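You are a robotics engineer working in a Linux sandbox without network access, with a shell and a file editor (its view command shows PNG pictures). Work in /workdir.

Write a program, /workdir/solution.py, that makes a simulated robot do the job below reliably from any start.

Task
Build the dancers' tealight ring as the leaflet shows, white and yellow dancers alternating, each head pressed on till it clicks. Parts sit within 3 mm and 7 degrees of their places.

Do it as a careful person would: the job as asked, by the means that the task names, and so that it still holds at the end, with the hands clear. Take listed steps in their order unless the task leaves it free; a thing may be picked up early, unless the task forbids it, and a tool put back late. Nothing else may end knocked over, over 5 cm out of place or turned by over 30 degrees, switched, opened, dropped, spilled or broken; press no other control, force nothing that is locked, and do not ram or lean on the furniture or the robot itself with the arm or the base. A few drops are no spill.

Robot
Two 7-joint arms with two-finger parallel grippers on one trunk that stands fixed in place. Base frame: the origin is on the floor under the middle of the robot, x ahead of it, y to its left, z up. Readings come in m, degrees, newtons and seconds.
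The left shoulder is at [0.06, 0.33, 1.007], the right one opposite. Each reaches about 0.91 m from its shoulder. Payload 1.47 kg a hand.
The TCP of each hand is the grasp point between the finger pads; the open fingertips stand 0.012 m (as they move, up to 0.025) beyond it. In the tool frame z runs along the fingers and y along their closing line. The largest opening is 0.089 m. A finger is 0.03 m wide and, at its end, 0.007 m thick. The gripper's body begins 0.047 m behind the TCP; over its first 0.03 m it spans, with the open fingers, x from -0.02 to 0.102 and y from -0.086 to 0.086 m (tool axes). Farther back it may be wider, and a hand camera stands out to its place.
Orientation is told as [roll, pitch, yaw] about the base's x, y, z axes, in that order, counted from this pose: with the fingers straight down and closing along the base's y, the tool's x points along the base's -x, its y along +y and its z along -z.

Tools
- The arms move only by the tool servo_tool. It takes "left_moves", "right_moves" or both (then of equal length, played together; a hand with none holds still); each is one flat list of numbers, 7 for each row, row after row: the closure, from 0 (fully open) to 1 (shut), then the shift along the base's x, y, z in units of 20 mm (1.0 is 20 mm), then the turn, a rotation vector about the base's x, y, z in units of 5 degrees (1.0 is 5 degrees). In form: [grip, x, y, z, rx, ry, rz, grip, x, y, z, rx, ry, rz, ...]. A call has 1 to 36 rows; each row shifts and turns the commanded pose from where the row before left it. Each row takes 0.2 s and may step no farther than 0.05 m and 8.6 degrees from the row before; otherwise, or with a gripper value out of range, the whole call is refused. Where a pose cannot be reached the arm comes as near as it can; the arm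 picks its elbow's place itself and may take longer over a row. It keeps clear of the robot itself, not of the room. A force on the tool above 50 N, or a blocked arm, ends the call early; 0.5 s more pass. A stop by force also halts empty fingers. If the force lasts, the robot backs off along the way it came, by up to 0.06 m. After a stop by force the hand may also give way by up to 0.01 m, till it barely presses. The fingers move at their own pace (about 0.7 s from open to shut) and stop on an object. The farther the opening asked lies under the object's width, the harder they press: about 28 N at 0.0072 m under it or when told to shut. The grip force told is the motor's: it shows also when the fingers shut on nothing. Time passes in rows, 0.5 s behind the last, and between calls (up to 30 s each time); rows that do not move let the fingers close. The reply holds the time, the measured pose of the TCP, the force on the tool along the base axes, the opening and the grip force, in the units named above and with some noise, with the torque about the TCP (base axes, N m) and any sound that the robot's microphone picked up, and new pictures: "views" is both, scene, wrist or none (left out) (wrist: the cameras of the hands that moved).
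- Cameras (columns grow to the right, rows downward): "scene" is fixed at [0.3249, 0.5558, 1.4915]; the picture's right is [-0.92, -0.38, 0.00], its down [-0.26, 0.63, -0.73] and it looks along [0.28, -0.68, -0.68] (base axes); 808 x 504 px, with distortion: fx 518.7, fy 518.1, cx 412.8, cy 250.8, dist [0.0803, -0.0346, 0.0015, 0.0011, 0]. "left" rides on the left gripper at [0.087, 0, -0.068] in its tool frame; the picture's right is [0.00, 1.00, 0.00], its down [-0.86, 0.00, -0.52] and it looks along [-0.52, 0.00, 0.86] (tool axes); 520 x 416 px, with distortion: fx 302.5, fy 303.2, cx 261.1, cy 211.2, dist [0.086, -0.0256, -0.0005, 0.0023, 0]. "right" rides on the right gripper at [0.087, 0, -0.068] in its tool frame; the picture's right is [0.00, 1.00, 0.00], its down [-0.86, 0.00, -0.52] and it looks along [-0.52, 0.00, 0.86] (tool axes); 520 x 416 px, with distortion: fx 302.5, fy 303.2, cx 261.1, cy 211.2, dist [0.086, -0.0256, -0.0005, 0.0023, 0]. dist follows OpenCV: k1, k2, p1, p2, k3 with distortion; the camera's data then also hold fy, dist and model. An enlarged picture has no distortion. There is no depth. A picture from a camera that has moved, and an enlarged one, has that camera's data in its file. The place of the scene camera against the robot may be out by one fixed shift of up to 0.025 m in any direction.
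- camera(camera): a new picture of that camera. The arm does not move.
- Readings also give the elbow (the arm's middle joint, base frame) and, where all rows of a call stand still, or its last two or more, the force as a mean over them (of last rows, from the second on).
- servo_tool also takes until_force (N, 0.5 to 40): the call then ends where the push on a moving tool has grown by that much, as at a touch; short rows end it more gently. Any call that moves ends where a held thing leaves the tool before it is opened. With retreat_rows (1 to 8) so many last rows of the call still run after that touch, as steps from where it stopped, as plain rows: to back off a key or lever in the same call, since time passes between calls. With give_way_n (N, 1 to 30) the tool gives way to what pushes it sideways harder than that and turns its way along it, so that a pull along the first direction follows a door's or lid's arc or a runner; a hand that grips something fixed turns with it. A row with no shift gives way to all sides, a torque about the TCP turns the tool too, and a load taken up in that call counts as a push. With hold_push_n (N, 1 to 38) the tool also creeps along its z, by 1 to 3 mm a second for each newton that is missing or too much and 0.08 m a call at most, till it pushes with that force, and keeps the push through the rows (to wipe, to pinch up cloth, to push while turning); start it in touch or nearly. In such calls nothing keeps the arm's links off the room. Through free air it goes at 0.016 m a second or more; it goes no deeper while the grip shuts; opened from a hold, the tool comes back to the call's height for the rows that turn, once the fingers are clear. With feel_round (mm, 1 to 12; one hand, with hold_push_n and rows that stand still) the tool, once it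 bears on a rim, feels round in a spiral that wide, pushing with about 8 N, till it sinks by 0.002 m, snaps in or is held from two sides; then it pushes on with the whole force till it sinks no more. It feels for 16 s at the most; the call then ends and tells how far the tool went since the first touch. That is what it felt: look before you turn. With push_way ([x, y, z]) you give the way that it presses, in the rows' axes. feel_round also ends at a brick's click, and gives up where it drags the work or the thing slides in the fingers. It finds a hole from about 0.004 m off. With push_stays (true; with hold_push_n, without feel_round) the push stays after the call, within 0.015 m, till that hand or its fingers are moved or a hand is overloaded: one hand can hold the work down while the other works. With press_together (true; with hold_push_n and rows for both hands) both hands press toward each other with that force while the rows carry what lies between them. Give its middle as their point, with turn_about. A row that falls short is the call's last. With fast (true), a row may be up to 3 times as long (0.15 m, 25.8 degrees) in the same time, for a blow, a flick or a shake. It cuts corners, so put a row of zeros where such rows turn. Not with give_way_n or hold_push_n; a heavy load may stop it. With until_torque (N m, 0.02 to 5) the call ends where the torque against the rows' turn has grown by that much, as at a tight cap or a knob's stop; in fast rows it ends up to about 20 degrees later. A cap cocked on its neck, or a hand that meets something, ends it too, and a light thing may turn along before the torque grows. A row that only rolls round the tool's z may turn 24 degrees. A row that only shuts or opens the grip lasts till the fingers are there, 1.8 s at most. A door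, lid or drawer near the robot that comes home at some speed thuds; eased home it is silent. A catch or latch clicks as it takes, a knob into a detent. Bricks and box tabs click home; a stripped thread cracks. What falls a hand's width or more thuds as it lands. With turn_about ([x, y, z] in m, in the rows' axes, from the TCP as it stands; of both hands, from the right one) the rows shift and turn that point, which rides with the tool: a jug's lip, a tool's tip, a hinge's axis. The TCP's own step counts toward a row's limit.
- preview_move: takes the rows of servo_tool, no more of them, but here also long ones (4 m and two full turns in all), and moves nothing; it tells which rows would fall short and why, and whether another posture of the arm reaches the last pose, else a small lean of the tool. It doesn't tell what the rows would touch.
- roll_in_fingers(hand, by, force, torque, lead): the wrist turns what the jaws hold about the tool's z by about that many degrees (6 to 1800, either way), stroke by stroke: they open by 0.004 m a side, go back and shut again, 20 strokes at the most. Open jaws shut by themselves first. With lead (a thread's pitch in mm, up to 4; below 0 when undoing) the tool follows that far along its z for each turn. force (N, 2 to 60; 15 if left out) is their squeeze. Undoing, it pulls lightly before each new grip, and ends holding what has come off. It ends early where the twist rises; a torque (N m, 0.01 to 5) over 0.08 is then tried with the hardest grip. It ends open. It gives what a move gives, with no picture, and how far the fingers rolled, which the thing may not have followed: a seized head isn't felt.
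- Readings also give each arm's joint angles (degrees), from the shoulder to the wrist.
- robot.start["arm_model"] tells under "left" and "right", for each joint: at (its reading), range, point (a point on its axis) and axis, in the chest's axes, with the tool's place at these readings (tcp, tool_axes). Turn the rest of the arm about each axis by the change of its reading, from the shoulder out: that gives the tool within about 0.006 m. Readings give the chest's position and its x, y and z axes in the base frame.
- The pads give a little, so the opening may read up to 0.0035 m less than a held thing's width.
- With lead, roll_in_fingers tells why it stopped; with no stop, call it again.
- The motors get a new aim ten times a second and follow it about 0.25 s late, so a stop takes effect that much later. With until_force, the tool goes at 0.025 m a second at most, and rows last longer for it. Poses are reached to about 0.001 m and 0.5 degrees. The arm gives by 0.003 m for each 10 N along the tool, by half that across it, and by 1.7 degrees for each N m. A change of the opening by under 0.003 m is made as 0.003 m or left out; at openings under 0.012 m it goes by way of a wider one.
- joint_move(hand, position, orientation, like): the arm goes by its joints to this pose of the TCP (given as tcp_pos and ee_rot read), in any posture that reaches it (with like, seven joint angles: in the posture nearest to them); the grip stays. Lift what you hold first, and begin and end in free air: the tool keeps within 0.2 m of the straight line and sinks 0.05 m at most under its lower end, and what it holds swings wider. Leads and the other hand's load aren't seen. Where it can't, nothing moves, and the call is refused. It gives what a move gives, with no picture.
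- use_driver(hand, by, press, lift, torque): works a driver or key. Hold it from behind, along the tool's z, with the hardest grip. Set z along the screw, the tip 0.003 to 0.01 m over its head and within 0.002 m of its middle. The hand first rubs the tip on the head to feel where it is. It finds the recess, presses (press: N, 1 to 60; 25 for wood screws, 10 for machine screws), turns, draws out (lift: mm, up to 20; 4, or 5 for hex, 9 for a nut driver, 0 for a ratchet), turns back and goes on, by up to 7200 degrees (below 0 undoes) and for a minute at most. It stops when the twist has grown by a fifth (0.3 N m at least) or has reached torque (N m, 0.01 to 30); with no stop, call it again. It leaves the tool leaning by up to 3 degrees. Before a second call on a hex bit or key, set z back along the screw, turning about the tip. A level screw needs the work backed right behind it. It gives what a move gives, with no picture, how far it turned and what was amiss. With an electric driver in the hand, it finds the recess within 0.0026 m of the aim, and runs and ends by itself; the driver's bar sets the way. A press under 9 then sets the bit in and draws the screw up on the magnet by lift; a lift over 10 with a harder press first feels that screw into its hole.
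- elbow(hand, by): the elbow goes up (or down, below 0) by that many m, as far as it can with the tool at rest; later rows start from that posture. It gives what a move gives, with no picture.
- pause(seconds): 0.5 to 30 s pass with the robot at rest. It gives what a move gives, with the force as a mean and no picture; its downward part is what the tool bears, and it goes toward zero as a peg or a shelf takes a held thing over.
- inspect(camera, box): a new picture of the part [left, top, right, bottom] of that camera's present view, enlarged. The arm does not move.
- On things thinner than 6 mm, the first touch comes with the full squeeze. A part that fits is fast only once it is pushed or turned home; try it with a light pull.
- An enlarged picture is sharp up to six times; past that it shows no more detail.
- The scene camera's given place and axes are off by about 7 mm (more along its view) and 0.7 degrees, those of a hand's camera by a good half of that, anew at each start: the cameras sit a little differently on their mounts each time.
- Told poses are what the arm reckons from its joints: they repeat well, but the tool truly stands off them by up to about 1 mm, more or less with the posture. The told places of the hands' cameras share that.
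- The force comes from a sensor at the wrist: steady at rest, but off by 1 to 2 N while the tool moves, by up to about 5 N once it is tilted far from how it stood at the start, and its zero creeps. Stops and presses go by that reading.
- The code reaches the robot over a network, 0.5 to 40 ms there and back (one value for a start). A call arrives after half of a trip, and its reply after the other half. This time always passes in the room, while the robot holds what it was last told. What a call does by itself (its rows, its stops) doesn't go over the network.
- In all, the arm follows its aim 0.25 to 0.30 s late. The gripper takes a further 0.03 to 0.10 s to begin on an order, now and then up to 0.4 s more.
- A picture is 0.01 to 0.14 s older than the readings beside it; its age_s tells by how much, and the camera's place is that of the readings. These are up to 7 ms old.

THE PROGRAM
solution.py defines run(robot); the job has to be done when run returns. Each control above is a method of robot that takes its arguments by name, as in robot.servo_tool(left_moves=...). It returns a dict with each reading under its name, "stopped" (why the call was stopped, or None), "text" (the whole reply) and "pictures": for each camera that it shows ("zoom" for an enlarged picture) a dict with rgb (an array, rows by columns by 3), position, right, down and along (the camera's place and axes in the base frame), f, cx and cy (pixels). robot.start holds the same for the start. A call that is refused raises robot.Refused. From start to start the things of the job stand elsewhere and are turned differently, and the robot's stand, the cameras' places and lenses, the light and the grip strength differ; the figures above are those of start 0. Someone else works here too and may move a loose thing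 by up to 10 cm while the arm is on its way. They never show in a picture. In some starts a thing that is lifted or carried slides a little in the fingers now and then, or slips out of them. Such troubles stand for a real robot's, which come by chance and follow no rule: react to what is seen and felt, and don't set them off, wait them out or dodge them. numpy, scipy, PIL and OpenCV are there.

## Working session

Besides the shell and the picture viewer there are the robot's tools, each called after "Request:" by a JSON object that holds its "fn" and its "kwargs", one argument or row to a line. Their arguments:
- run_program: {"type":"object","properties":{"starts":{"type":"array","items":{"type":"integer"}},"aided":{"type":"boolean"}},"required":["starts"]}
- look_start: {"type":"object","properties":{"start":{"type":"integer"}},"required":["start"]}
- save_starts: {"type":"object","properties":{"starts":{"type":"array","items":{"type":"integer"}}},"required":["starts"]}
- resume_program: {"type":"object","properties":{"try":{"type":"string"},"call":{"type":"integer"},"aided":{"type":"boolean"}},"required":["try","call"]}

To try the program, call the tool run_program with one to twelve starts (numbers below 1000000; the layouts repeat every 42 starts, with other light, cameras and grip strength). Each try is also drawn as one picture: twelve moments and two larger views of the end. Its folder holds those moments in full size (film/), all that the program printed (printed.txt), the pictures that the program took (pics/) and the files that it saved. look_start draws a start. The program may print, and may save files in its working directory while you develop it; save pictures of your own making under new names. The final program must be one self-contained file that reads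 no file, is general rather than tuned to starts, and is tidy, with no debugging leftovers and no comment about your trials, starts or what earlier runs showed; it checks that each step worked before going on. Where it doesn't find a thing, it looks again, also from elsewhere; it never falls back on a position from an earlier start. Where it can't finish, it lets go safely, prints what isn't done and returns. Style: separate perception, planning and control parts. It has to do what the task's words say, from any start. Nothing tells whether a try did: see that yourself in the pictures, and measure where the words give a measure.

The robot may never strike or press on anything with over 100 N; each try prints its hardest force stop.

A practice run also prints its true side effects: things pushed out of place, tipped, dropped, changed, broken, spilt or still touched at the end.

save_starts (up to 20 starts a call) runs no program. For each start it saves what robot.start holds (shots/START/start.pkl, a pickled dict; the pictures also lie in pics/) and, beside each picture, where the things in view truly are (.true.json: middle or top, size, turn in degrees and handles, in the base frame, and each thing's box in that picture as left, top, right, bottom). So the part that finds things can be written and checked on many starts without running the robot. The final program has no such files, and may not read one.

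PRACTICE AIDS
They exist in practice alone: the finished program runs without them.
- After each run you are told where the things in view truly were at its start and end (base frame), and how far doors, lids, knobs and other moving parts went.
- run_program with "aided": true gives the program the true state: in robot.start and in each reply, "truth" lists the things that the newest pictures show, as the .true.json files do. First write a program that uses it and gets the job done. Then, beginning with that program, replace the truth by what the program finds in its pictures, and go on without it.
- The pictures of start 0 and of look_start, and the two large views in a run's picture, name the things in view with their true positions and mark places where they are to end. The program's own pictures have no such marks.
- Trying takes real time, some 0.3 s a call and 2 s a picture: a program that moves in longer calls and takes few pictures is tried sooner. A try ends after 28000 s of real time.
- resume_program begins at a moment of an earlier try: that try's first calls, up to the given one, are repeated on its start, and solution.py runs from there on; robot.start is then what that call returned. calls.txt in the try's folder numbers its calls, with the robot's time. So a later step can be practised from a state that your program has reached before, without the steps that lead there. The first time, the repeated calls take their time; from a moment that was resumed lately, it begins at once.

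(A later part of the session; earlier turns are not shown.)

View /workdir/runs/001_start0/film.png

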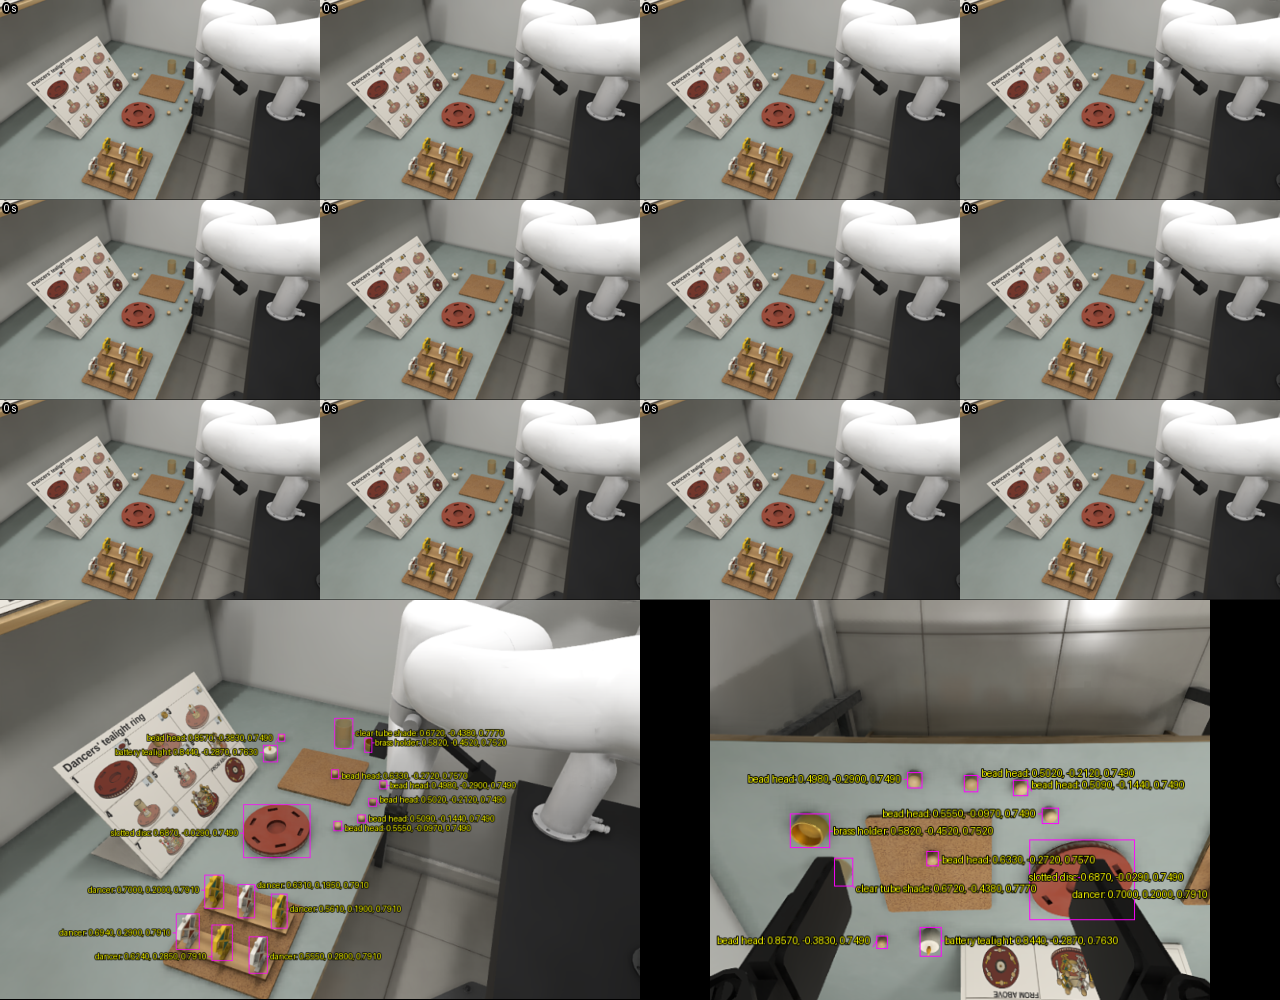

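View /workdir/runs/001_start0/pics/001_zoom.png

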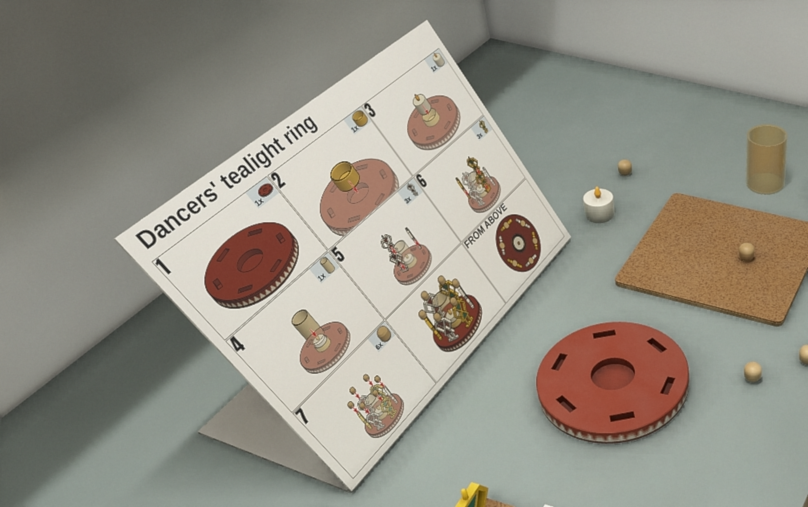

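View /workdir/runs/001_start0/pics/006_zoom.png

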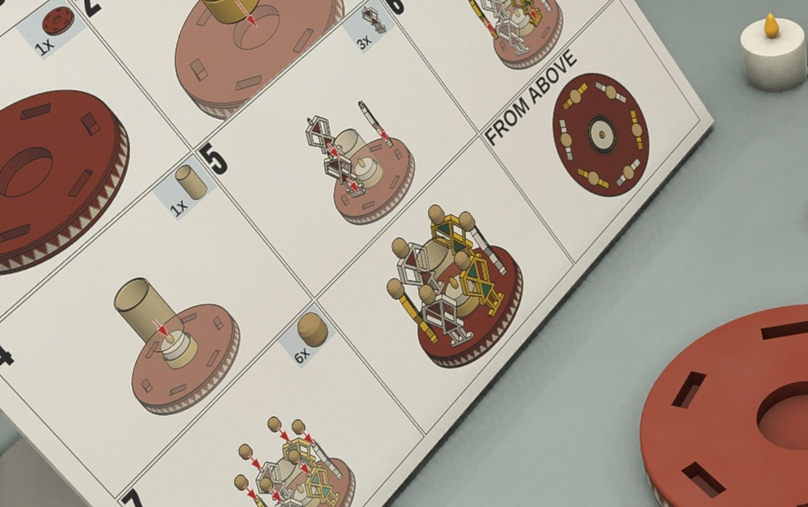

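View /workdir/runs/001_start0/pics/008_zoom.png

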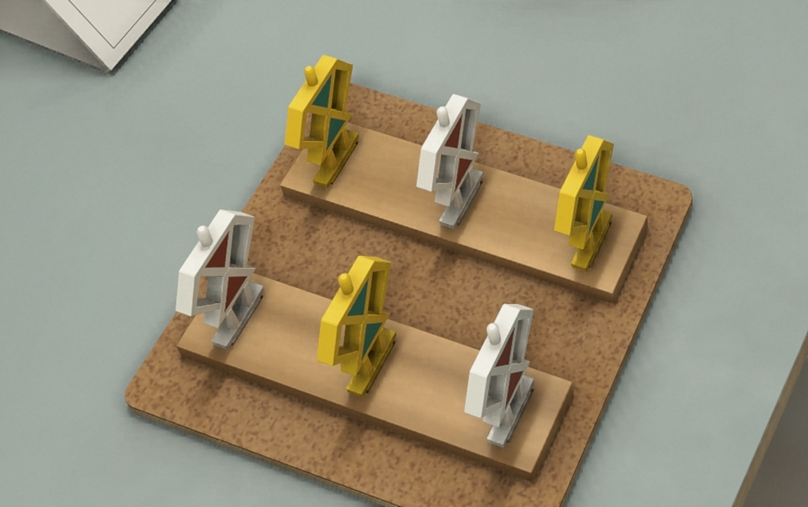

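View /workdir/runs/001_start0/pics/009_zoom.png

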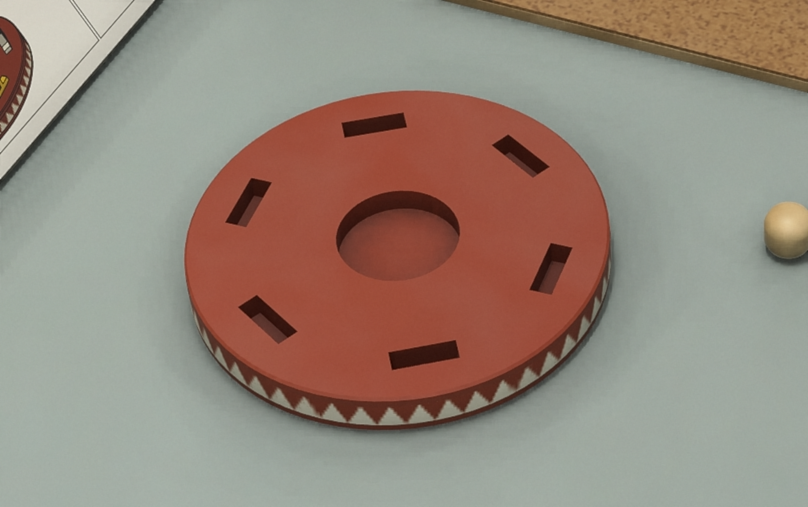

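```bash
cd /workdir; cat > mont.py <<'E'
import sys
from PIL import Image
def mont(files,out,cols,scale=1.0):
    ims=[Image.open(f).convert('RGB') if isinstance(f,str) else f for f in files]
    ims=[i.resize((int(i.width*scale),int(i.height*scale)),Image.LANCZOS) for i in ims]
    w=max(i.width for i in ims);h=max(i.height for i in ims)
    rows=(len(ims)+cols-1)//cols
    M=Image.new('RGB',(w*cols,h*rows))
    for k,i in enumerate(ims): M.paste(i,((k%cols)*w,(k//cols)*h))
    M.save(out)
if __name__=='__main__':
    mont(sys.argv[4:],sys.argv[1],int(sys.argv[2]),float(sys.argv[3]))
E
ls shots/1/pics; python3 mont.py pics/m1.png 3 0.8 $(for i in 1 2 3 4 5 6 7 8 9; do echo shots/$i/pics/000_scene.png; done); python3 mont.py pics/m2.png 3 0.8 $(for i in 10 11 12 13 14 15 16 17 18; do echo shots/$i/pics/000_scene.png; done)
python3 - <<'E'
import json,pickle
import numpy as np
for i in range(20):
    s=pickle.load(open(f'shots/{i}/start.pkl','rb'))
    T={}
    for c in('scene','left','right'):
        for t in json.load(open(f'shots/{i}/pics/000_{c}.true.json'))['things']:
            T[(t['name'],tuple(t['centre']))]=t
    print(i,s['left_tcp_pos'],s['right_tcp_pos'],s['chest position'],np.round(s['pictures']['scene']['position'],3))
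    for n in ['slotted disc','brass holder','battery tealight','clear tube shade','dancer','bead head']:
        l=[t for t in T.values() if t['name']==n]
        print('   ',n,l[0]['size'] if l else '',[(tuple(t['centre']),t['yaw']) if n in('dancer',) else tuple(t['centre']) for t in l][:(2 if n=='dancer' else 6)],len(l), set(t['tilt'] for t in l))
    print(set(t['name'] for t in T.values())-set(['slotted disc','brass holder','battery tealight','clear tube shade','dancer','bead head']))
E
```

```text
000_left.json
000_left.png
000_left.true.json
000_right.json
000_right.png
000_right.true.json
000_scene.json
000_scene.png
000_scene.true.json
0 [0.3805, 0.0925, 1.0596] [0.4053, -0.224, 1.0365] [-0.0, 0.0002, 1.0071] [0.325 0.556 1.492]
    slotted disc [0.16, 0.16, 0.018] [(0.687, -0.029, 0.749)] 1 {0}
    brass holder [0.046, 0.046, 0.024] [(0.582, -0.452, 0.752)] 1 {0}
    battery tealight [0.038, 0.038, 0.045] [(0.844, -0.287, 0.763)] 1 {0}
    clear tube shade [0.053, 0.053, 0.075] [(0.672, -0.438, 0.777)] 1 {0}
    dancer [0.052, 0.008, 0.087] [((0.555, 0.28, 0.791), -86.0), ((0.624, 0.285, 0.791), -86.0)] 6 {0}
    bead head [0.019, 0.019, 0.019] [(0.502, -0.212, 0.749), (0.555, -0.097, 0.749), (0.509, -0.144, 0.749), (0.857, -0.383, 0.749), (0.633, -0.272, 0.757), (0.498, -0.29, 0.749)] 6 {0}
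set()
1 [0.4278, 0.1761, 1.0602] [0.5658, -0.308, 0.9922] [-0.0001, -0.0001, 1.0071] [0.147 0.67  1.359]
    slotted disc [0.16, 0.16, 0.018] [(0.492, 0.018, 0.749)] 1 {0}
    brass holder [0.046, 0.046, 0.024] [(0.345, 0.04, 0.752)] 1 {0}
    battery tealight [0.038, 0.038, 0.045] [(0.527, -0.3, 0.77)] 1 {0}
    clear tube shade [0.053, 0.053, 0.075] [(0.572, -0.238, 0.785)] 1 {0}
    dancer [0.052, 0.008, 0.087] [((0.405, 0.316, 0.791), -81.0), ((0.474, 0.327, 0.791), -81.0)] 6 {0}
    bead head [0.019, 0.019, 0.019] [(0.349, -0.193, 0.749), (0.699, -0.319, 0.749), (0.658, -0.378, 0.749), (0.341, -0.267, 0.749), (0.472, -0.238, 0.757), (0.506, -0.387, 0.749)] 6 {0, 90}
set()
2 [0.4087, 0.2164, 1.0671] [0.4459, -0.1254, 1.0149] [-0.0001, -0.0, 1.007] [0.268 0.821 1.116]
    slotted disc [0.16, 0.16, 0.018] [(0.542, 0.091, 0.749)] 1 {0}
    brass holder [0.046, 0.046, 0.024] [(0.485, -0.328, 0.752)] 1 {0}
    battery tealight [0.038, 0.038, 0.045] [(0.404, 0.012, 0.763)] 1 {0}
    clear tube shade [0.053, 0.053, 0.075] [(0.632, -0.371, 0.777)] 1 {0}
    dancer [0.052, 0.008, 0.087] [((0.466, 0.387, 0.791), -97.0), ((0.536, 0.378, 0.791), -97.0)] 6 {0}
    bead head [0.019, 0.019, 0.019] [(0.384, -0.129, 0.749), (0.378, -0.252, 0.749), (0.722, -0.177, 0.749), (0.56, -0.263, 0.757), (0.52, -0.18, 0.757), (0.427, -0.116, 0.749)] 6 {0, 90}
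set()
3 [0.368, 0.1347, 1.0758] [0.5639, -0.2483, 0.987] [-0.0001, -0.0, 1.0069] [0.472 0.752 1.88 ]
    slotted disc [0.16, 0.16, 0.018] [(0.618, 0.009, 0.749)] 1 {0}
    brass holder [0.046, 0.046, 0.024] [(0.452, -0.231, 0.752)] 1 {0}
    battery tealight [0.038, 0.038, 0.045] [(0.666, -0.384, 0.763)] 1 {0}
    clear tube shade [0.053, 0.053, 0.075] [(0.682, -0.224, 0.785)] 1 {0}
    dancer [0.052, 0.008, 0.087] [((0.509, 0.33, 0.791), -93.0), ((0.579, 0.327, 0.791), -93.0)] 6 {0}
    bead head [0.019, 0.019, 0.019] [(0.849, -0.256, 0.749), (0.44, -0.344, 0.749), (0.461, -0.301, 0.749), (0.457, -0.141, 0.749), (0.583, -0.218, 0.757), (0.642, -0.314, 0.757)] 6 {0}
set()
4 [0.4276, 0.1771, 1.0165] [0.4922, -0.2801, 1.0309] [0.0, -0.0, 1.0069] [0.239 0.78  1.109]
    slotted disc [0.16, 0.16, 0.018] [(0.594, 0.033, 0.749)] 1 {0}
    brass holder [0.046, 0.046, 0.024] [(0.792, -0.245, 0.752)] 1 {0}
    battery tealight [0.038, 0.038, 0.045] [(0.457, -0.402, 0.763)] 1 {0}
    clear tube shade [0.053, 0.053, 0.075] [(0.761, -0.342, 0.777)] 1 {0}
    dancer [0.052, 0.008, 0.087] [((0.516, 0.342, 0.791), -99.0), ((0.586, 0.331, 0.791), -99.0)] 6 {0}
    bead head [0.019, 0.019, 0.019] [(0.458, -0.062, 0.749), (0.659, -0.423, 0.749), (0.461, -0.244, 0.749), (0.44, 0.054, 0.749), (0.572, -0.241, 0.757), (0.68, -0.368, 0.749)] 6 {0}
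set()
5 [0.4452, 0.1265, 0.9826] [0.4147, -0.2038, 1.0212] [-0.0001, -0.0, 1.0072] [-0.088 -0.397  1.51 ]
    slotted disc [0.16, 0.16, 0.018] [(0.489, 0.049, 0.749)] 1 {0}
    brass holder [0.046, 0.046, 0.024] [(0.352, -0.164, 0.752)] 1 {0}
    battery tealight [0.038, 0.038, 0.045] [(0.342, -0.307, 0.763)] 1 {0}
    clear tube shade [0.053, 0.053, 0.075] [(0.427, -0.399, 0.777)] 1 {0}
    dancer [0.052, 0.008, 0.087] [((0.439, 0.342, 0.791), -103.0), ((0.507, 0.327, 0.791), -103.0)] 6 {0}
    bead head [0.019, 0.019, 0.019] [(0.353, 0.038, 0.749), (0.362, -0.225, 0.749), (0.63, -0.139, 0.749), (0.701, -0.212, 0.749), (0.47, -0.23, 0.757), (0.593, -0.416, 0.749)] 6 {0}
set()
6 [0.5143, 0.0996, 0.9865] [0.4347, -0.2973, 1.0134] [0.0, 0.0, 1.0071] [0.175 0.941 1.559]
    slotted disc [0.16, 0.16, 0.018] [(0.521, -0.044, 0.749)] 1 {0}
    brass holder [0.046, 0.046, 0.024] [(0.524, -0.202, 0.76)] 1 {0}
    battery tealight [0.038, 0.038, 0.045] [(0.45, -0.395, 0.767)] 1 {16}
    clear tube shade [0.053, 0.053, 0.075] [(0.58, -0.253, 0.785)] 1 {0}
    dancer [0.052, 0.008, 0.087] [((0.407, 0.279, 0.791), -88.0), ((0.477, 0.281, 0.791), -88.0)] 6 {0}
    bead head [0.019, 0.019, 0.019] [(0.405, -0.239, 0.757), (0.359, -0.15, 0.749), (0.356, -0.346, 0.749), (0.345, -0.021, 0.749), (0.482, -0.274, 0.757), (0.631, -0.388, 0.749)] 6 {0, 90}
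set()
7 [0.3956, 0.2397, 1.0625] [0.4427, -0.134, 1.0014] [0.0002, 0.0002, 1.0068] [0.134 0.87  1.205]
    slotted disc [0.16, 0.16, 0.018] [(0.553, 0.14, 0.749)] 1 {0}
    brass holder [0.046, 0.046, 0.024] [(0.749, -0.158, 0.752)] 1 {0}
    battery tealight [0.038, 0.038, 0.045] [(0.399, -0.159, 0.763)] 1 {0}
    clear tube shade [0.053, 0.053, 0.075] [(0.425, -0.323, 0.777)] 1 {0}
    dancer [0.052, 0.008, 0.087] [((0.473, 0.421, 0.791), -85.0), ((0.543, 0.428, 0.791), -85.0)] 6 {0}
    bead head [0.019, 0.019, 0.019] [(0.394, -0.084, 0.749), (0.408, 0.177, 0.749), (0.686, -0.308, 0.749), (0.577, -0.327, 0.749), (0.52, -0.13, 0.757), (0.609, -0.215, 0.757)] 6 {0}
set()
8 [0.3717, 0.2761, 1.0714] [0.486, -0.1119, 1.0527] [0.0001, -0.0001, 1.0071] [0.312 0.856 1.394]
    slotted disc [0.16, 0.16, 0.018] [(0.537, 0.111, 0.749)] 1 {0}
    brass holder [0.046, 0.046, 0.024] [(0.385, 0.068, 0.752)] 1 {0}
    battery tealight [0.038, 0.038, 0.045] [(0.396, -0.03, 0.763)] 1 {0}
    clear tube shade [0.053, 0.053, 0.075] [(0.632, -0.126, 0.785)] 1 {0}
    dancer [0.052, 0.008, 0.087] [((0.455, 0.434, 0.791), -86.0), ((0.525, 0.439, 0.791), -86.0)] 6 {0}
    bead head [0.019, 0.019, 0.019] [(0.401, 0.189, 0.749), (0.483, -0.248, 0.749), (0.37, -0.099, 0.749), (0.736, -0.197, 0.749), (0.532, -0.124, 0.757), (0.41, -0.21, 0.749)] 6 {0, 180}
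set()
9 [0.492, 0.2922, 1.0154] [0.4469, -0.1207, 0.998] [-0.0, -0.0001, 1.0071] [0.166 0.772 1.126]
    slotted disc [0.16, 0.16, 0.018] [(0.685, 0.076, 0.749)] 1 {0}
    brass holder [0.046, 0.046, 0.024] [(0.487, -0.219, 0.752)] 1 {0}
    battery tealight [0.038, 0.038, 0.045] [(0.571, -0.328, 0.763)] 1 {0}
    clear tube shade [0.053, 0.053, 0.075] [(0.685, -0.34, 0.777)] 1 {0}
    dancer [0.052, 0.008, 0.087] [((0.565, 0.409, 0.791), -102.0), ((0.634, 0.394, 0.791), -102.0)] 6 {0}
    bead head [0.019, 0.019, 0.019] [(0.712, -0.263, 0.757), (0.483, -0.032, 0.749), (0.494, -0.131, 0.749), (0.822, -0.219, 0.749), (0.62, -0.18, 0.757), (0.496, 0.06, 0.749)] 6 {0}
set()
10 [0.4462, 0.1242, 1.0002] [0.4197, -0.1951, 1.0299] [0.0001, -0.0002, 1.0069] [0.246 0.654 1.353]
    slotted disc [0.16, 0.16, 0.018] [(0.649, 0.031, 0.749)] 1 {0}
    brass holder [0.046, 0.046, 0.024] [(0.876, -0.327, 0.752)] 1 {0}
    battery tealight [0.038, 0.038, 0.045] [(0.908, -0.23, 0.763)] 1 {0}
    clear tube shade [0.053, 0.053, 0.075] [(0.586, -0.397, 0.777)] 1 {0}
    dancer [0.052, 0.008, 0.087] [((0.558, 0.313, 0.791), -83.0), ((0.628, 0.322, 0.791), -83.0)] 6 {0}
    bead head [0.019, 0.019, 0.019] [(0.478, -0.052, 0.749), (0.469, 0.066, 0.749), (0.501, -0.153, 0.749), (0.62, -0.23, 0.757), (0.509, -0.216, 0.749)] 5 {0}
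{'board of dancers'}
11 [0.3659, 0.1392, 1.0773] [0.5338, -0.312, 0.9824] [-0.0001, -0.0, 1.007] [ 0.338 -0.319  1.755]
    slotted disc [0.16, 0.16, 0.018] [(0.585, 0.047, 0.749)] 1 {0}
    brass holder [0.046, 0.046, 0.024] [(0.403, 0.026, 0.752)] 1 {0}
    battery tealight [0.038, 0.038, 0.045] [(0.752, -0.299, 0.763)] 1 {0}
    clear tube shade [0.053, 0.053, 0.075] [(0.681, -0.389, 0.777)] 1 {0}
    dancer [0.052, 0.008, 0.087] [((0.491, 0.334, 0.791), -99.0), ((0.56, 0.323, 0.791), -99.0)] 6 {0}
    bead head [0.019, 0.019, 0.019] [(0.413, -0.182, 0.749), (0.409, -0.302, 0.749), (0.538, -0.438, 0.749), (0.701, -0.221, 0.749), (0.52, -0.23, 0.757), (0.405, -0.126, 0.749)] 6 {0}
set()
12 [0.3899, 0.2495, 1.0834] [0.4371, -0.1525, 1.0703] [-0.0002, -0.0, 1.0072] [0.051 0.747 1.096]
    slotted disc [0.16, 0.16, 0.018] [(0.537, 0.082, 0.749)] 1 {0}
    brass holder [0.046, 0.046, 0.024] [(0.755, -0.2, 0.752)] 1 {0}
    battery tealight [0.038, 0.038, 0.045] [(0.398, -0.169, 0.763)] 1 {0}
    clear tube shade [0.053, 0.053, 0.075] [(0.655, -0.285, 0.782)] 1 {10}
    dancer [0.052, 0.008, 0.087] [((0.478, 0.36, 0.791), -77.0), ((0.546, 0.376, 0.791), -77.0)] 6 {0}
    bead head [0.019, 0.019, 0.019] [(0.398, -0.042, 0.749), (0.532, -0.383, 0.749), (0.402, -0.243, 0.749), (0.682, -0.102, 0.749), (0.52, -0.18, 0.757), (0.402, 0.015, 0.749)] 6 {0}
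set()
13 [0.4344, 0.1582, 0.9956] [0.5108, -0.2083, 0.9962] [0.0001, 0.0001, 1.0069] [0.203 0.646 1.421]
    slotted disc [0.16, 0.16, 0.018] [(0.587, 0.011, 0.749)] 1 {0}
    brass holder [0.046, 0.046, 0.024] [(0.403, -0.175, 0.752)] 1 {0}
    battery tealight [0.038, 0.038, 0.045] [(0.401, -0.053, 0.763)] 1 {0}
    clear tube shade [0.053, 0.053, 0.075] [(0.754, -0.255, 0.777)] 1 {0}
    dancer [0.052, 0.008, 0.087] [((0.483, 0.332, 0.791), -92.0), ((0.553, 0.33, 0.791), -92.0)] 6 {0}
    bead head [0.019, 0.019, 0.019] [(0.709, -0.177, 0.749), (0.422, -0.376, 0.749), (0.464, -0.376, 0.749), (0.41, 0.144, 0.749), (0.52, -0.23, 0.757), (0.387, 0.054, 0.749)] 6 {0}
set()
14 [0.3834, 0.0797, 1.0715] [0.4787, -0.3906, 1.0059] [-0.0, -0.0001, 1.0068] [0.3   0.082 1.728]
    slotted disc [0.16, 0.16, 0.018] [(0.636, -0.066, 0.749)] 1 {0}
    brass holder [0.046, 0.046, 0.024] [(0.625, -0.268, 0.76)] 1 {0}
    battery tealight [0.038, 0.038, 0.045] [(0.625, -0.392, 0.77)] 1 {0}
    clear tube shade [0.053, 0.053, 0.075] [(0.557, -0.52, 0.777)] 1 {0}
    dancer [0.052, 0.008, 0.087] [((0.492, 0.213, 0.791), -73.0), ((0.558, 0.234, 0.791), -73.0)] 6 {0}
    bead head [0.019, 0.019, 0.019] [(0.446, -0.248, 0.749), (0.439, -0.437, 0.749), (0.773, -0.421, 0.749), (0.698, -0.472, 0.749), (0.57, -0.33, 0.757), (0.452, -0.355, 0.749)] 6 {0}
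set()
15 [0.4395, 0.1439, 1.0158] [0.4894, -0.2132, 1.0006] [-0.0001, 0.0001, 1.0068] [0.4   0.64  1.459]
    slotted disc [0.16, 0.16, 0.018] [(0.561, 0.021, 0.749)] 1 {0}
    brass holder [0.046, 0.046, 0.024] [(0.393, -0.141, 0.752)] 1 {0}
    battery tealight [0.038, 0.038, 0.045] [(0.642, -0.378, 0.763)] 1 {0}
    clear tube shade [0.053, 0.053, 0.075] [(0.41, 0.013, 0.777)] 1 {0}
    dancer [0.052, 0.008, 0.087] [((0.47, 0.339, 0.791), -94.0), ((0.54, 0.333, 0.791), -94.0)] 6 {0}
    bead head [0.019, 0.019, 0.019] [(0.419, -0.293, 0.749), (0.407, -0.246, 0.749), (0.545, -0.408, 0.749), (0.383, -0.065, 0.749), (0.52, -0.23, 0.757), (0.818, -0.255, 0.749)] 6 {0}
set()
16 [0.4282, 0.2477, 1.0179] [0.3746, -0.115, 1.0659] [-0.0, 0.0001, 1.0071] [0.166 0.791 1.111]
    slotted disc [0.16, 0.16, 0.018] [(0.717, 0.1, 0.749)] 1 {0}
    brass holder [0.046, 0.046, 0.024] [(0.558, -0.19, 0.752)] 1 {0}
    battery tealight [0.038, 0.038, 0.045] [(0.894, -0.233, 0.763)] 1 {0}
    clear tube shade [0.053, 0.053, 0.075] [(0.779, -0.174, 0.785)] 1 {0}
    dancer [0.052, 0.008, 0.087] [((0.623, 0.381, 0.791), -86.0), ((0.693, 0.385, 0.791), -86.0)] 6 {0}
    bead head [0.019, 0.019, 0.019] [(0.634, -0.261, 0.757), (0.835, -0.348, 0.749), (0.544, 0.03, 0.749), (0.555, 0.226, 0.749), (0.679, -0.171, 0.757), (0.768, -0.287, 0.749)] 6 {0, 90}
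set()
17 [0.3828, 0.0815, 1.0843] [0.3905, -0.2482, 1.0695] [0.0001, -0.0, 1.0071] [0.344 0.756 1.052]
    slotted disc [0.16, 0.16, 0.018] [(0.575, -0.007, 0.749)] 1 {0}
    brass holder [0.046, 0.046, 0.024] [(0.41, 0.08, 0.752)] 1 {0}
    battery tealight [0.038, 0.038, 0.045] [(0.407, -0.433, 0.763)] 1 {0}
    clear tube shade [0.053, 0.053, 0.075] [(0.62, -0.28, 0.785)] 1 {0}
    dancer [0.052, 0.008, 0.087] [((0.46, 0.269, 0.791), -89.0), ((0.53, 0.271, 0.791), -89.0)] 6 {0}
    bead head [0.019, 0.019, 0.019] [(0.678, -0.195, 0.749), (0.586, -0.483, 0.749), (0.431, -0.209, 0.749), (0.392, 0.015, 0.749), (0.52, -0.28, 0.757), (0.683, -0.382, 0.749)] 6 {0, 180}
set()
18 [0.5145, 0.3052, 1.0287] [0.389, -0.0448, 1.0791] [0.0001, 0.0001, 1.0071] [0.147 0.149 1.761]
    slotted disc [0.16, 0.16, 0.018] [(0.514, 0.155, 0.749)] 1 {0}
    brass holder [0.046, 0.046, 0.024] [(0.354, -0.111, 0.752)] 1 {0}
    battery tealight [0.038, 0.038, 0.045] [(0.568, -0.328, 0.763)] 1 {0}
    clear tube shade [0.053, 0.053, 0.075] [(0.432, -0.238, 0.783)] 1 {16}
    dancer [0.052, 0.008, 0.087] [((0.419, 0.431, 0.791), -94.0), ((0.489, 0.426, 0.791), -94.0)] 6 {0}
    bead head [0.019, 0.019, 0.019] [(0.654, -0.162, 0.749), (0.346, -0.165, 0.749), (0.347, -0.049, 0.749), (0.34, 0.0, 0.749), (0.47, -0.13, 0.757), (0.655, -0.058, 0.749)] 6 {0}
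set()
19 [0.3866, 0.0609, 1.0785] [0.4763, -0.307, 1.0303] [-0.0, -0.0001, 1.0072] [0.254 0.646 1.371]
    slotted disc [0.16, 0.16, 0.018] [(0.617, 0.004, 0.749)] 1 {0}
    brass holder [0.046, 0.046, 0.024] [(0.46, -0.062, 0.752)] 1 {0}
    battery tealight [0.038, 0.038, 0.045] [(0.829, -0.385, 0.763)] 1 {0}
    clear tube shade [0.053, 0.053, 0.075] [(0.586, -0.453, 0.777)] 1 {0}
    dancer [0.052, 0.008, 0.087] [((0.524, 0.274, 0.791), -86.0), ((0.594, 0.279, 0.791), -86.0)] 6 {0}
    bead head [0.019, 0.019, 0.019] [(0.439, -0.16, 0.749), (0.433, 0.031, 0.749), (0.445, -0.271, 0.749), (0.657, -0.401, 0.749), (0.586, -0.27, 0.757), (0.462, -0.364, 0.749)] 6 {0}
set()
```

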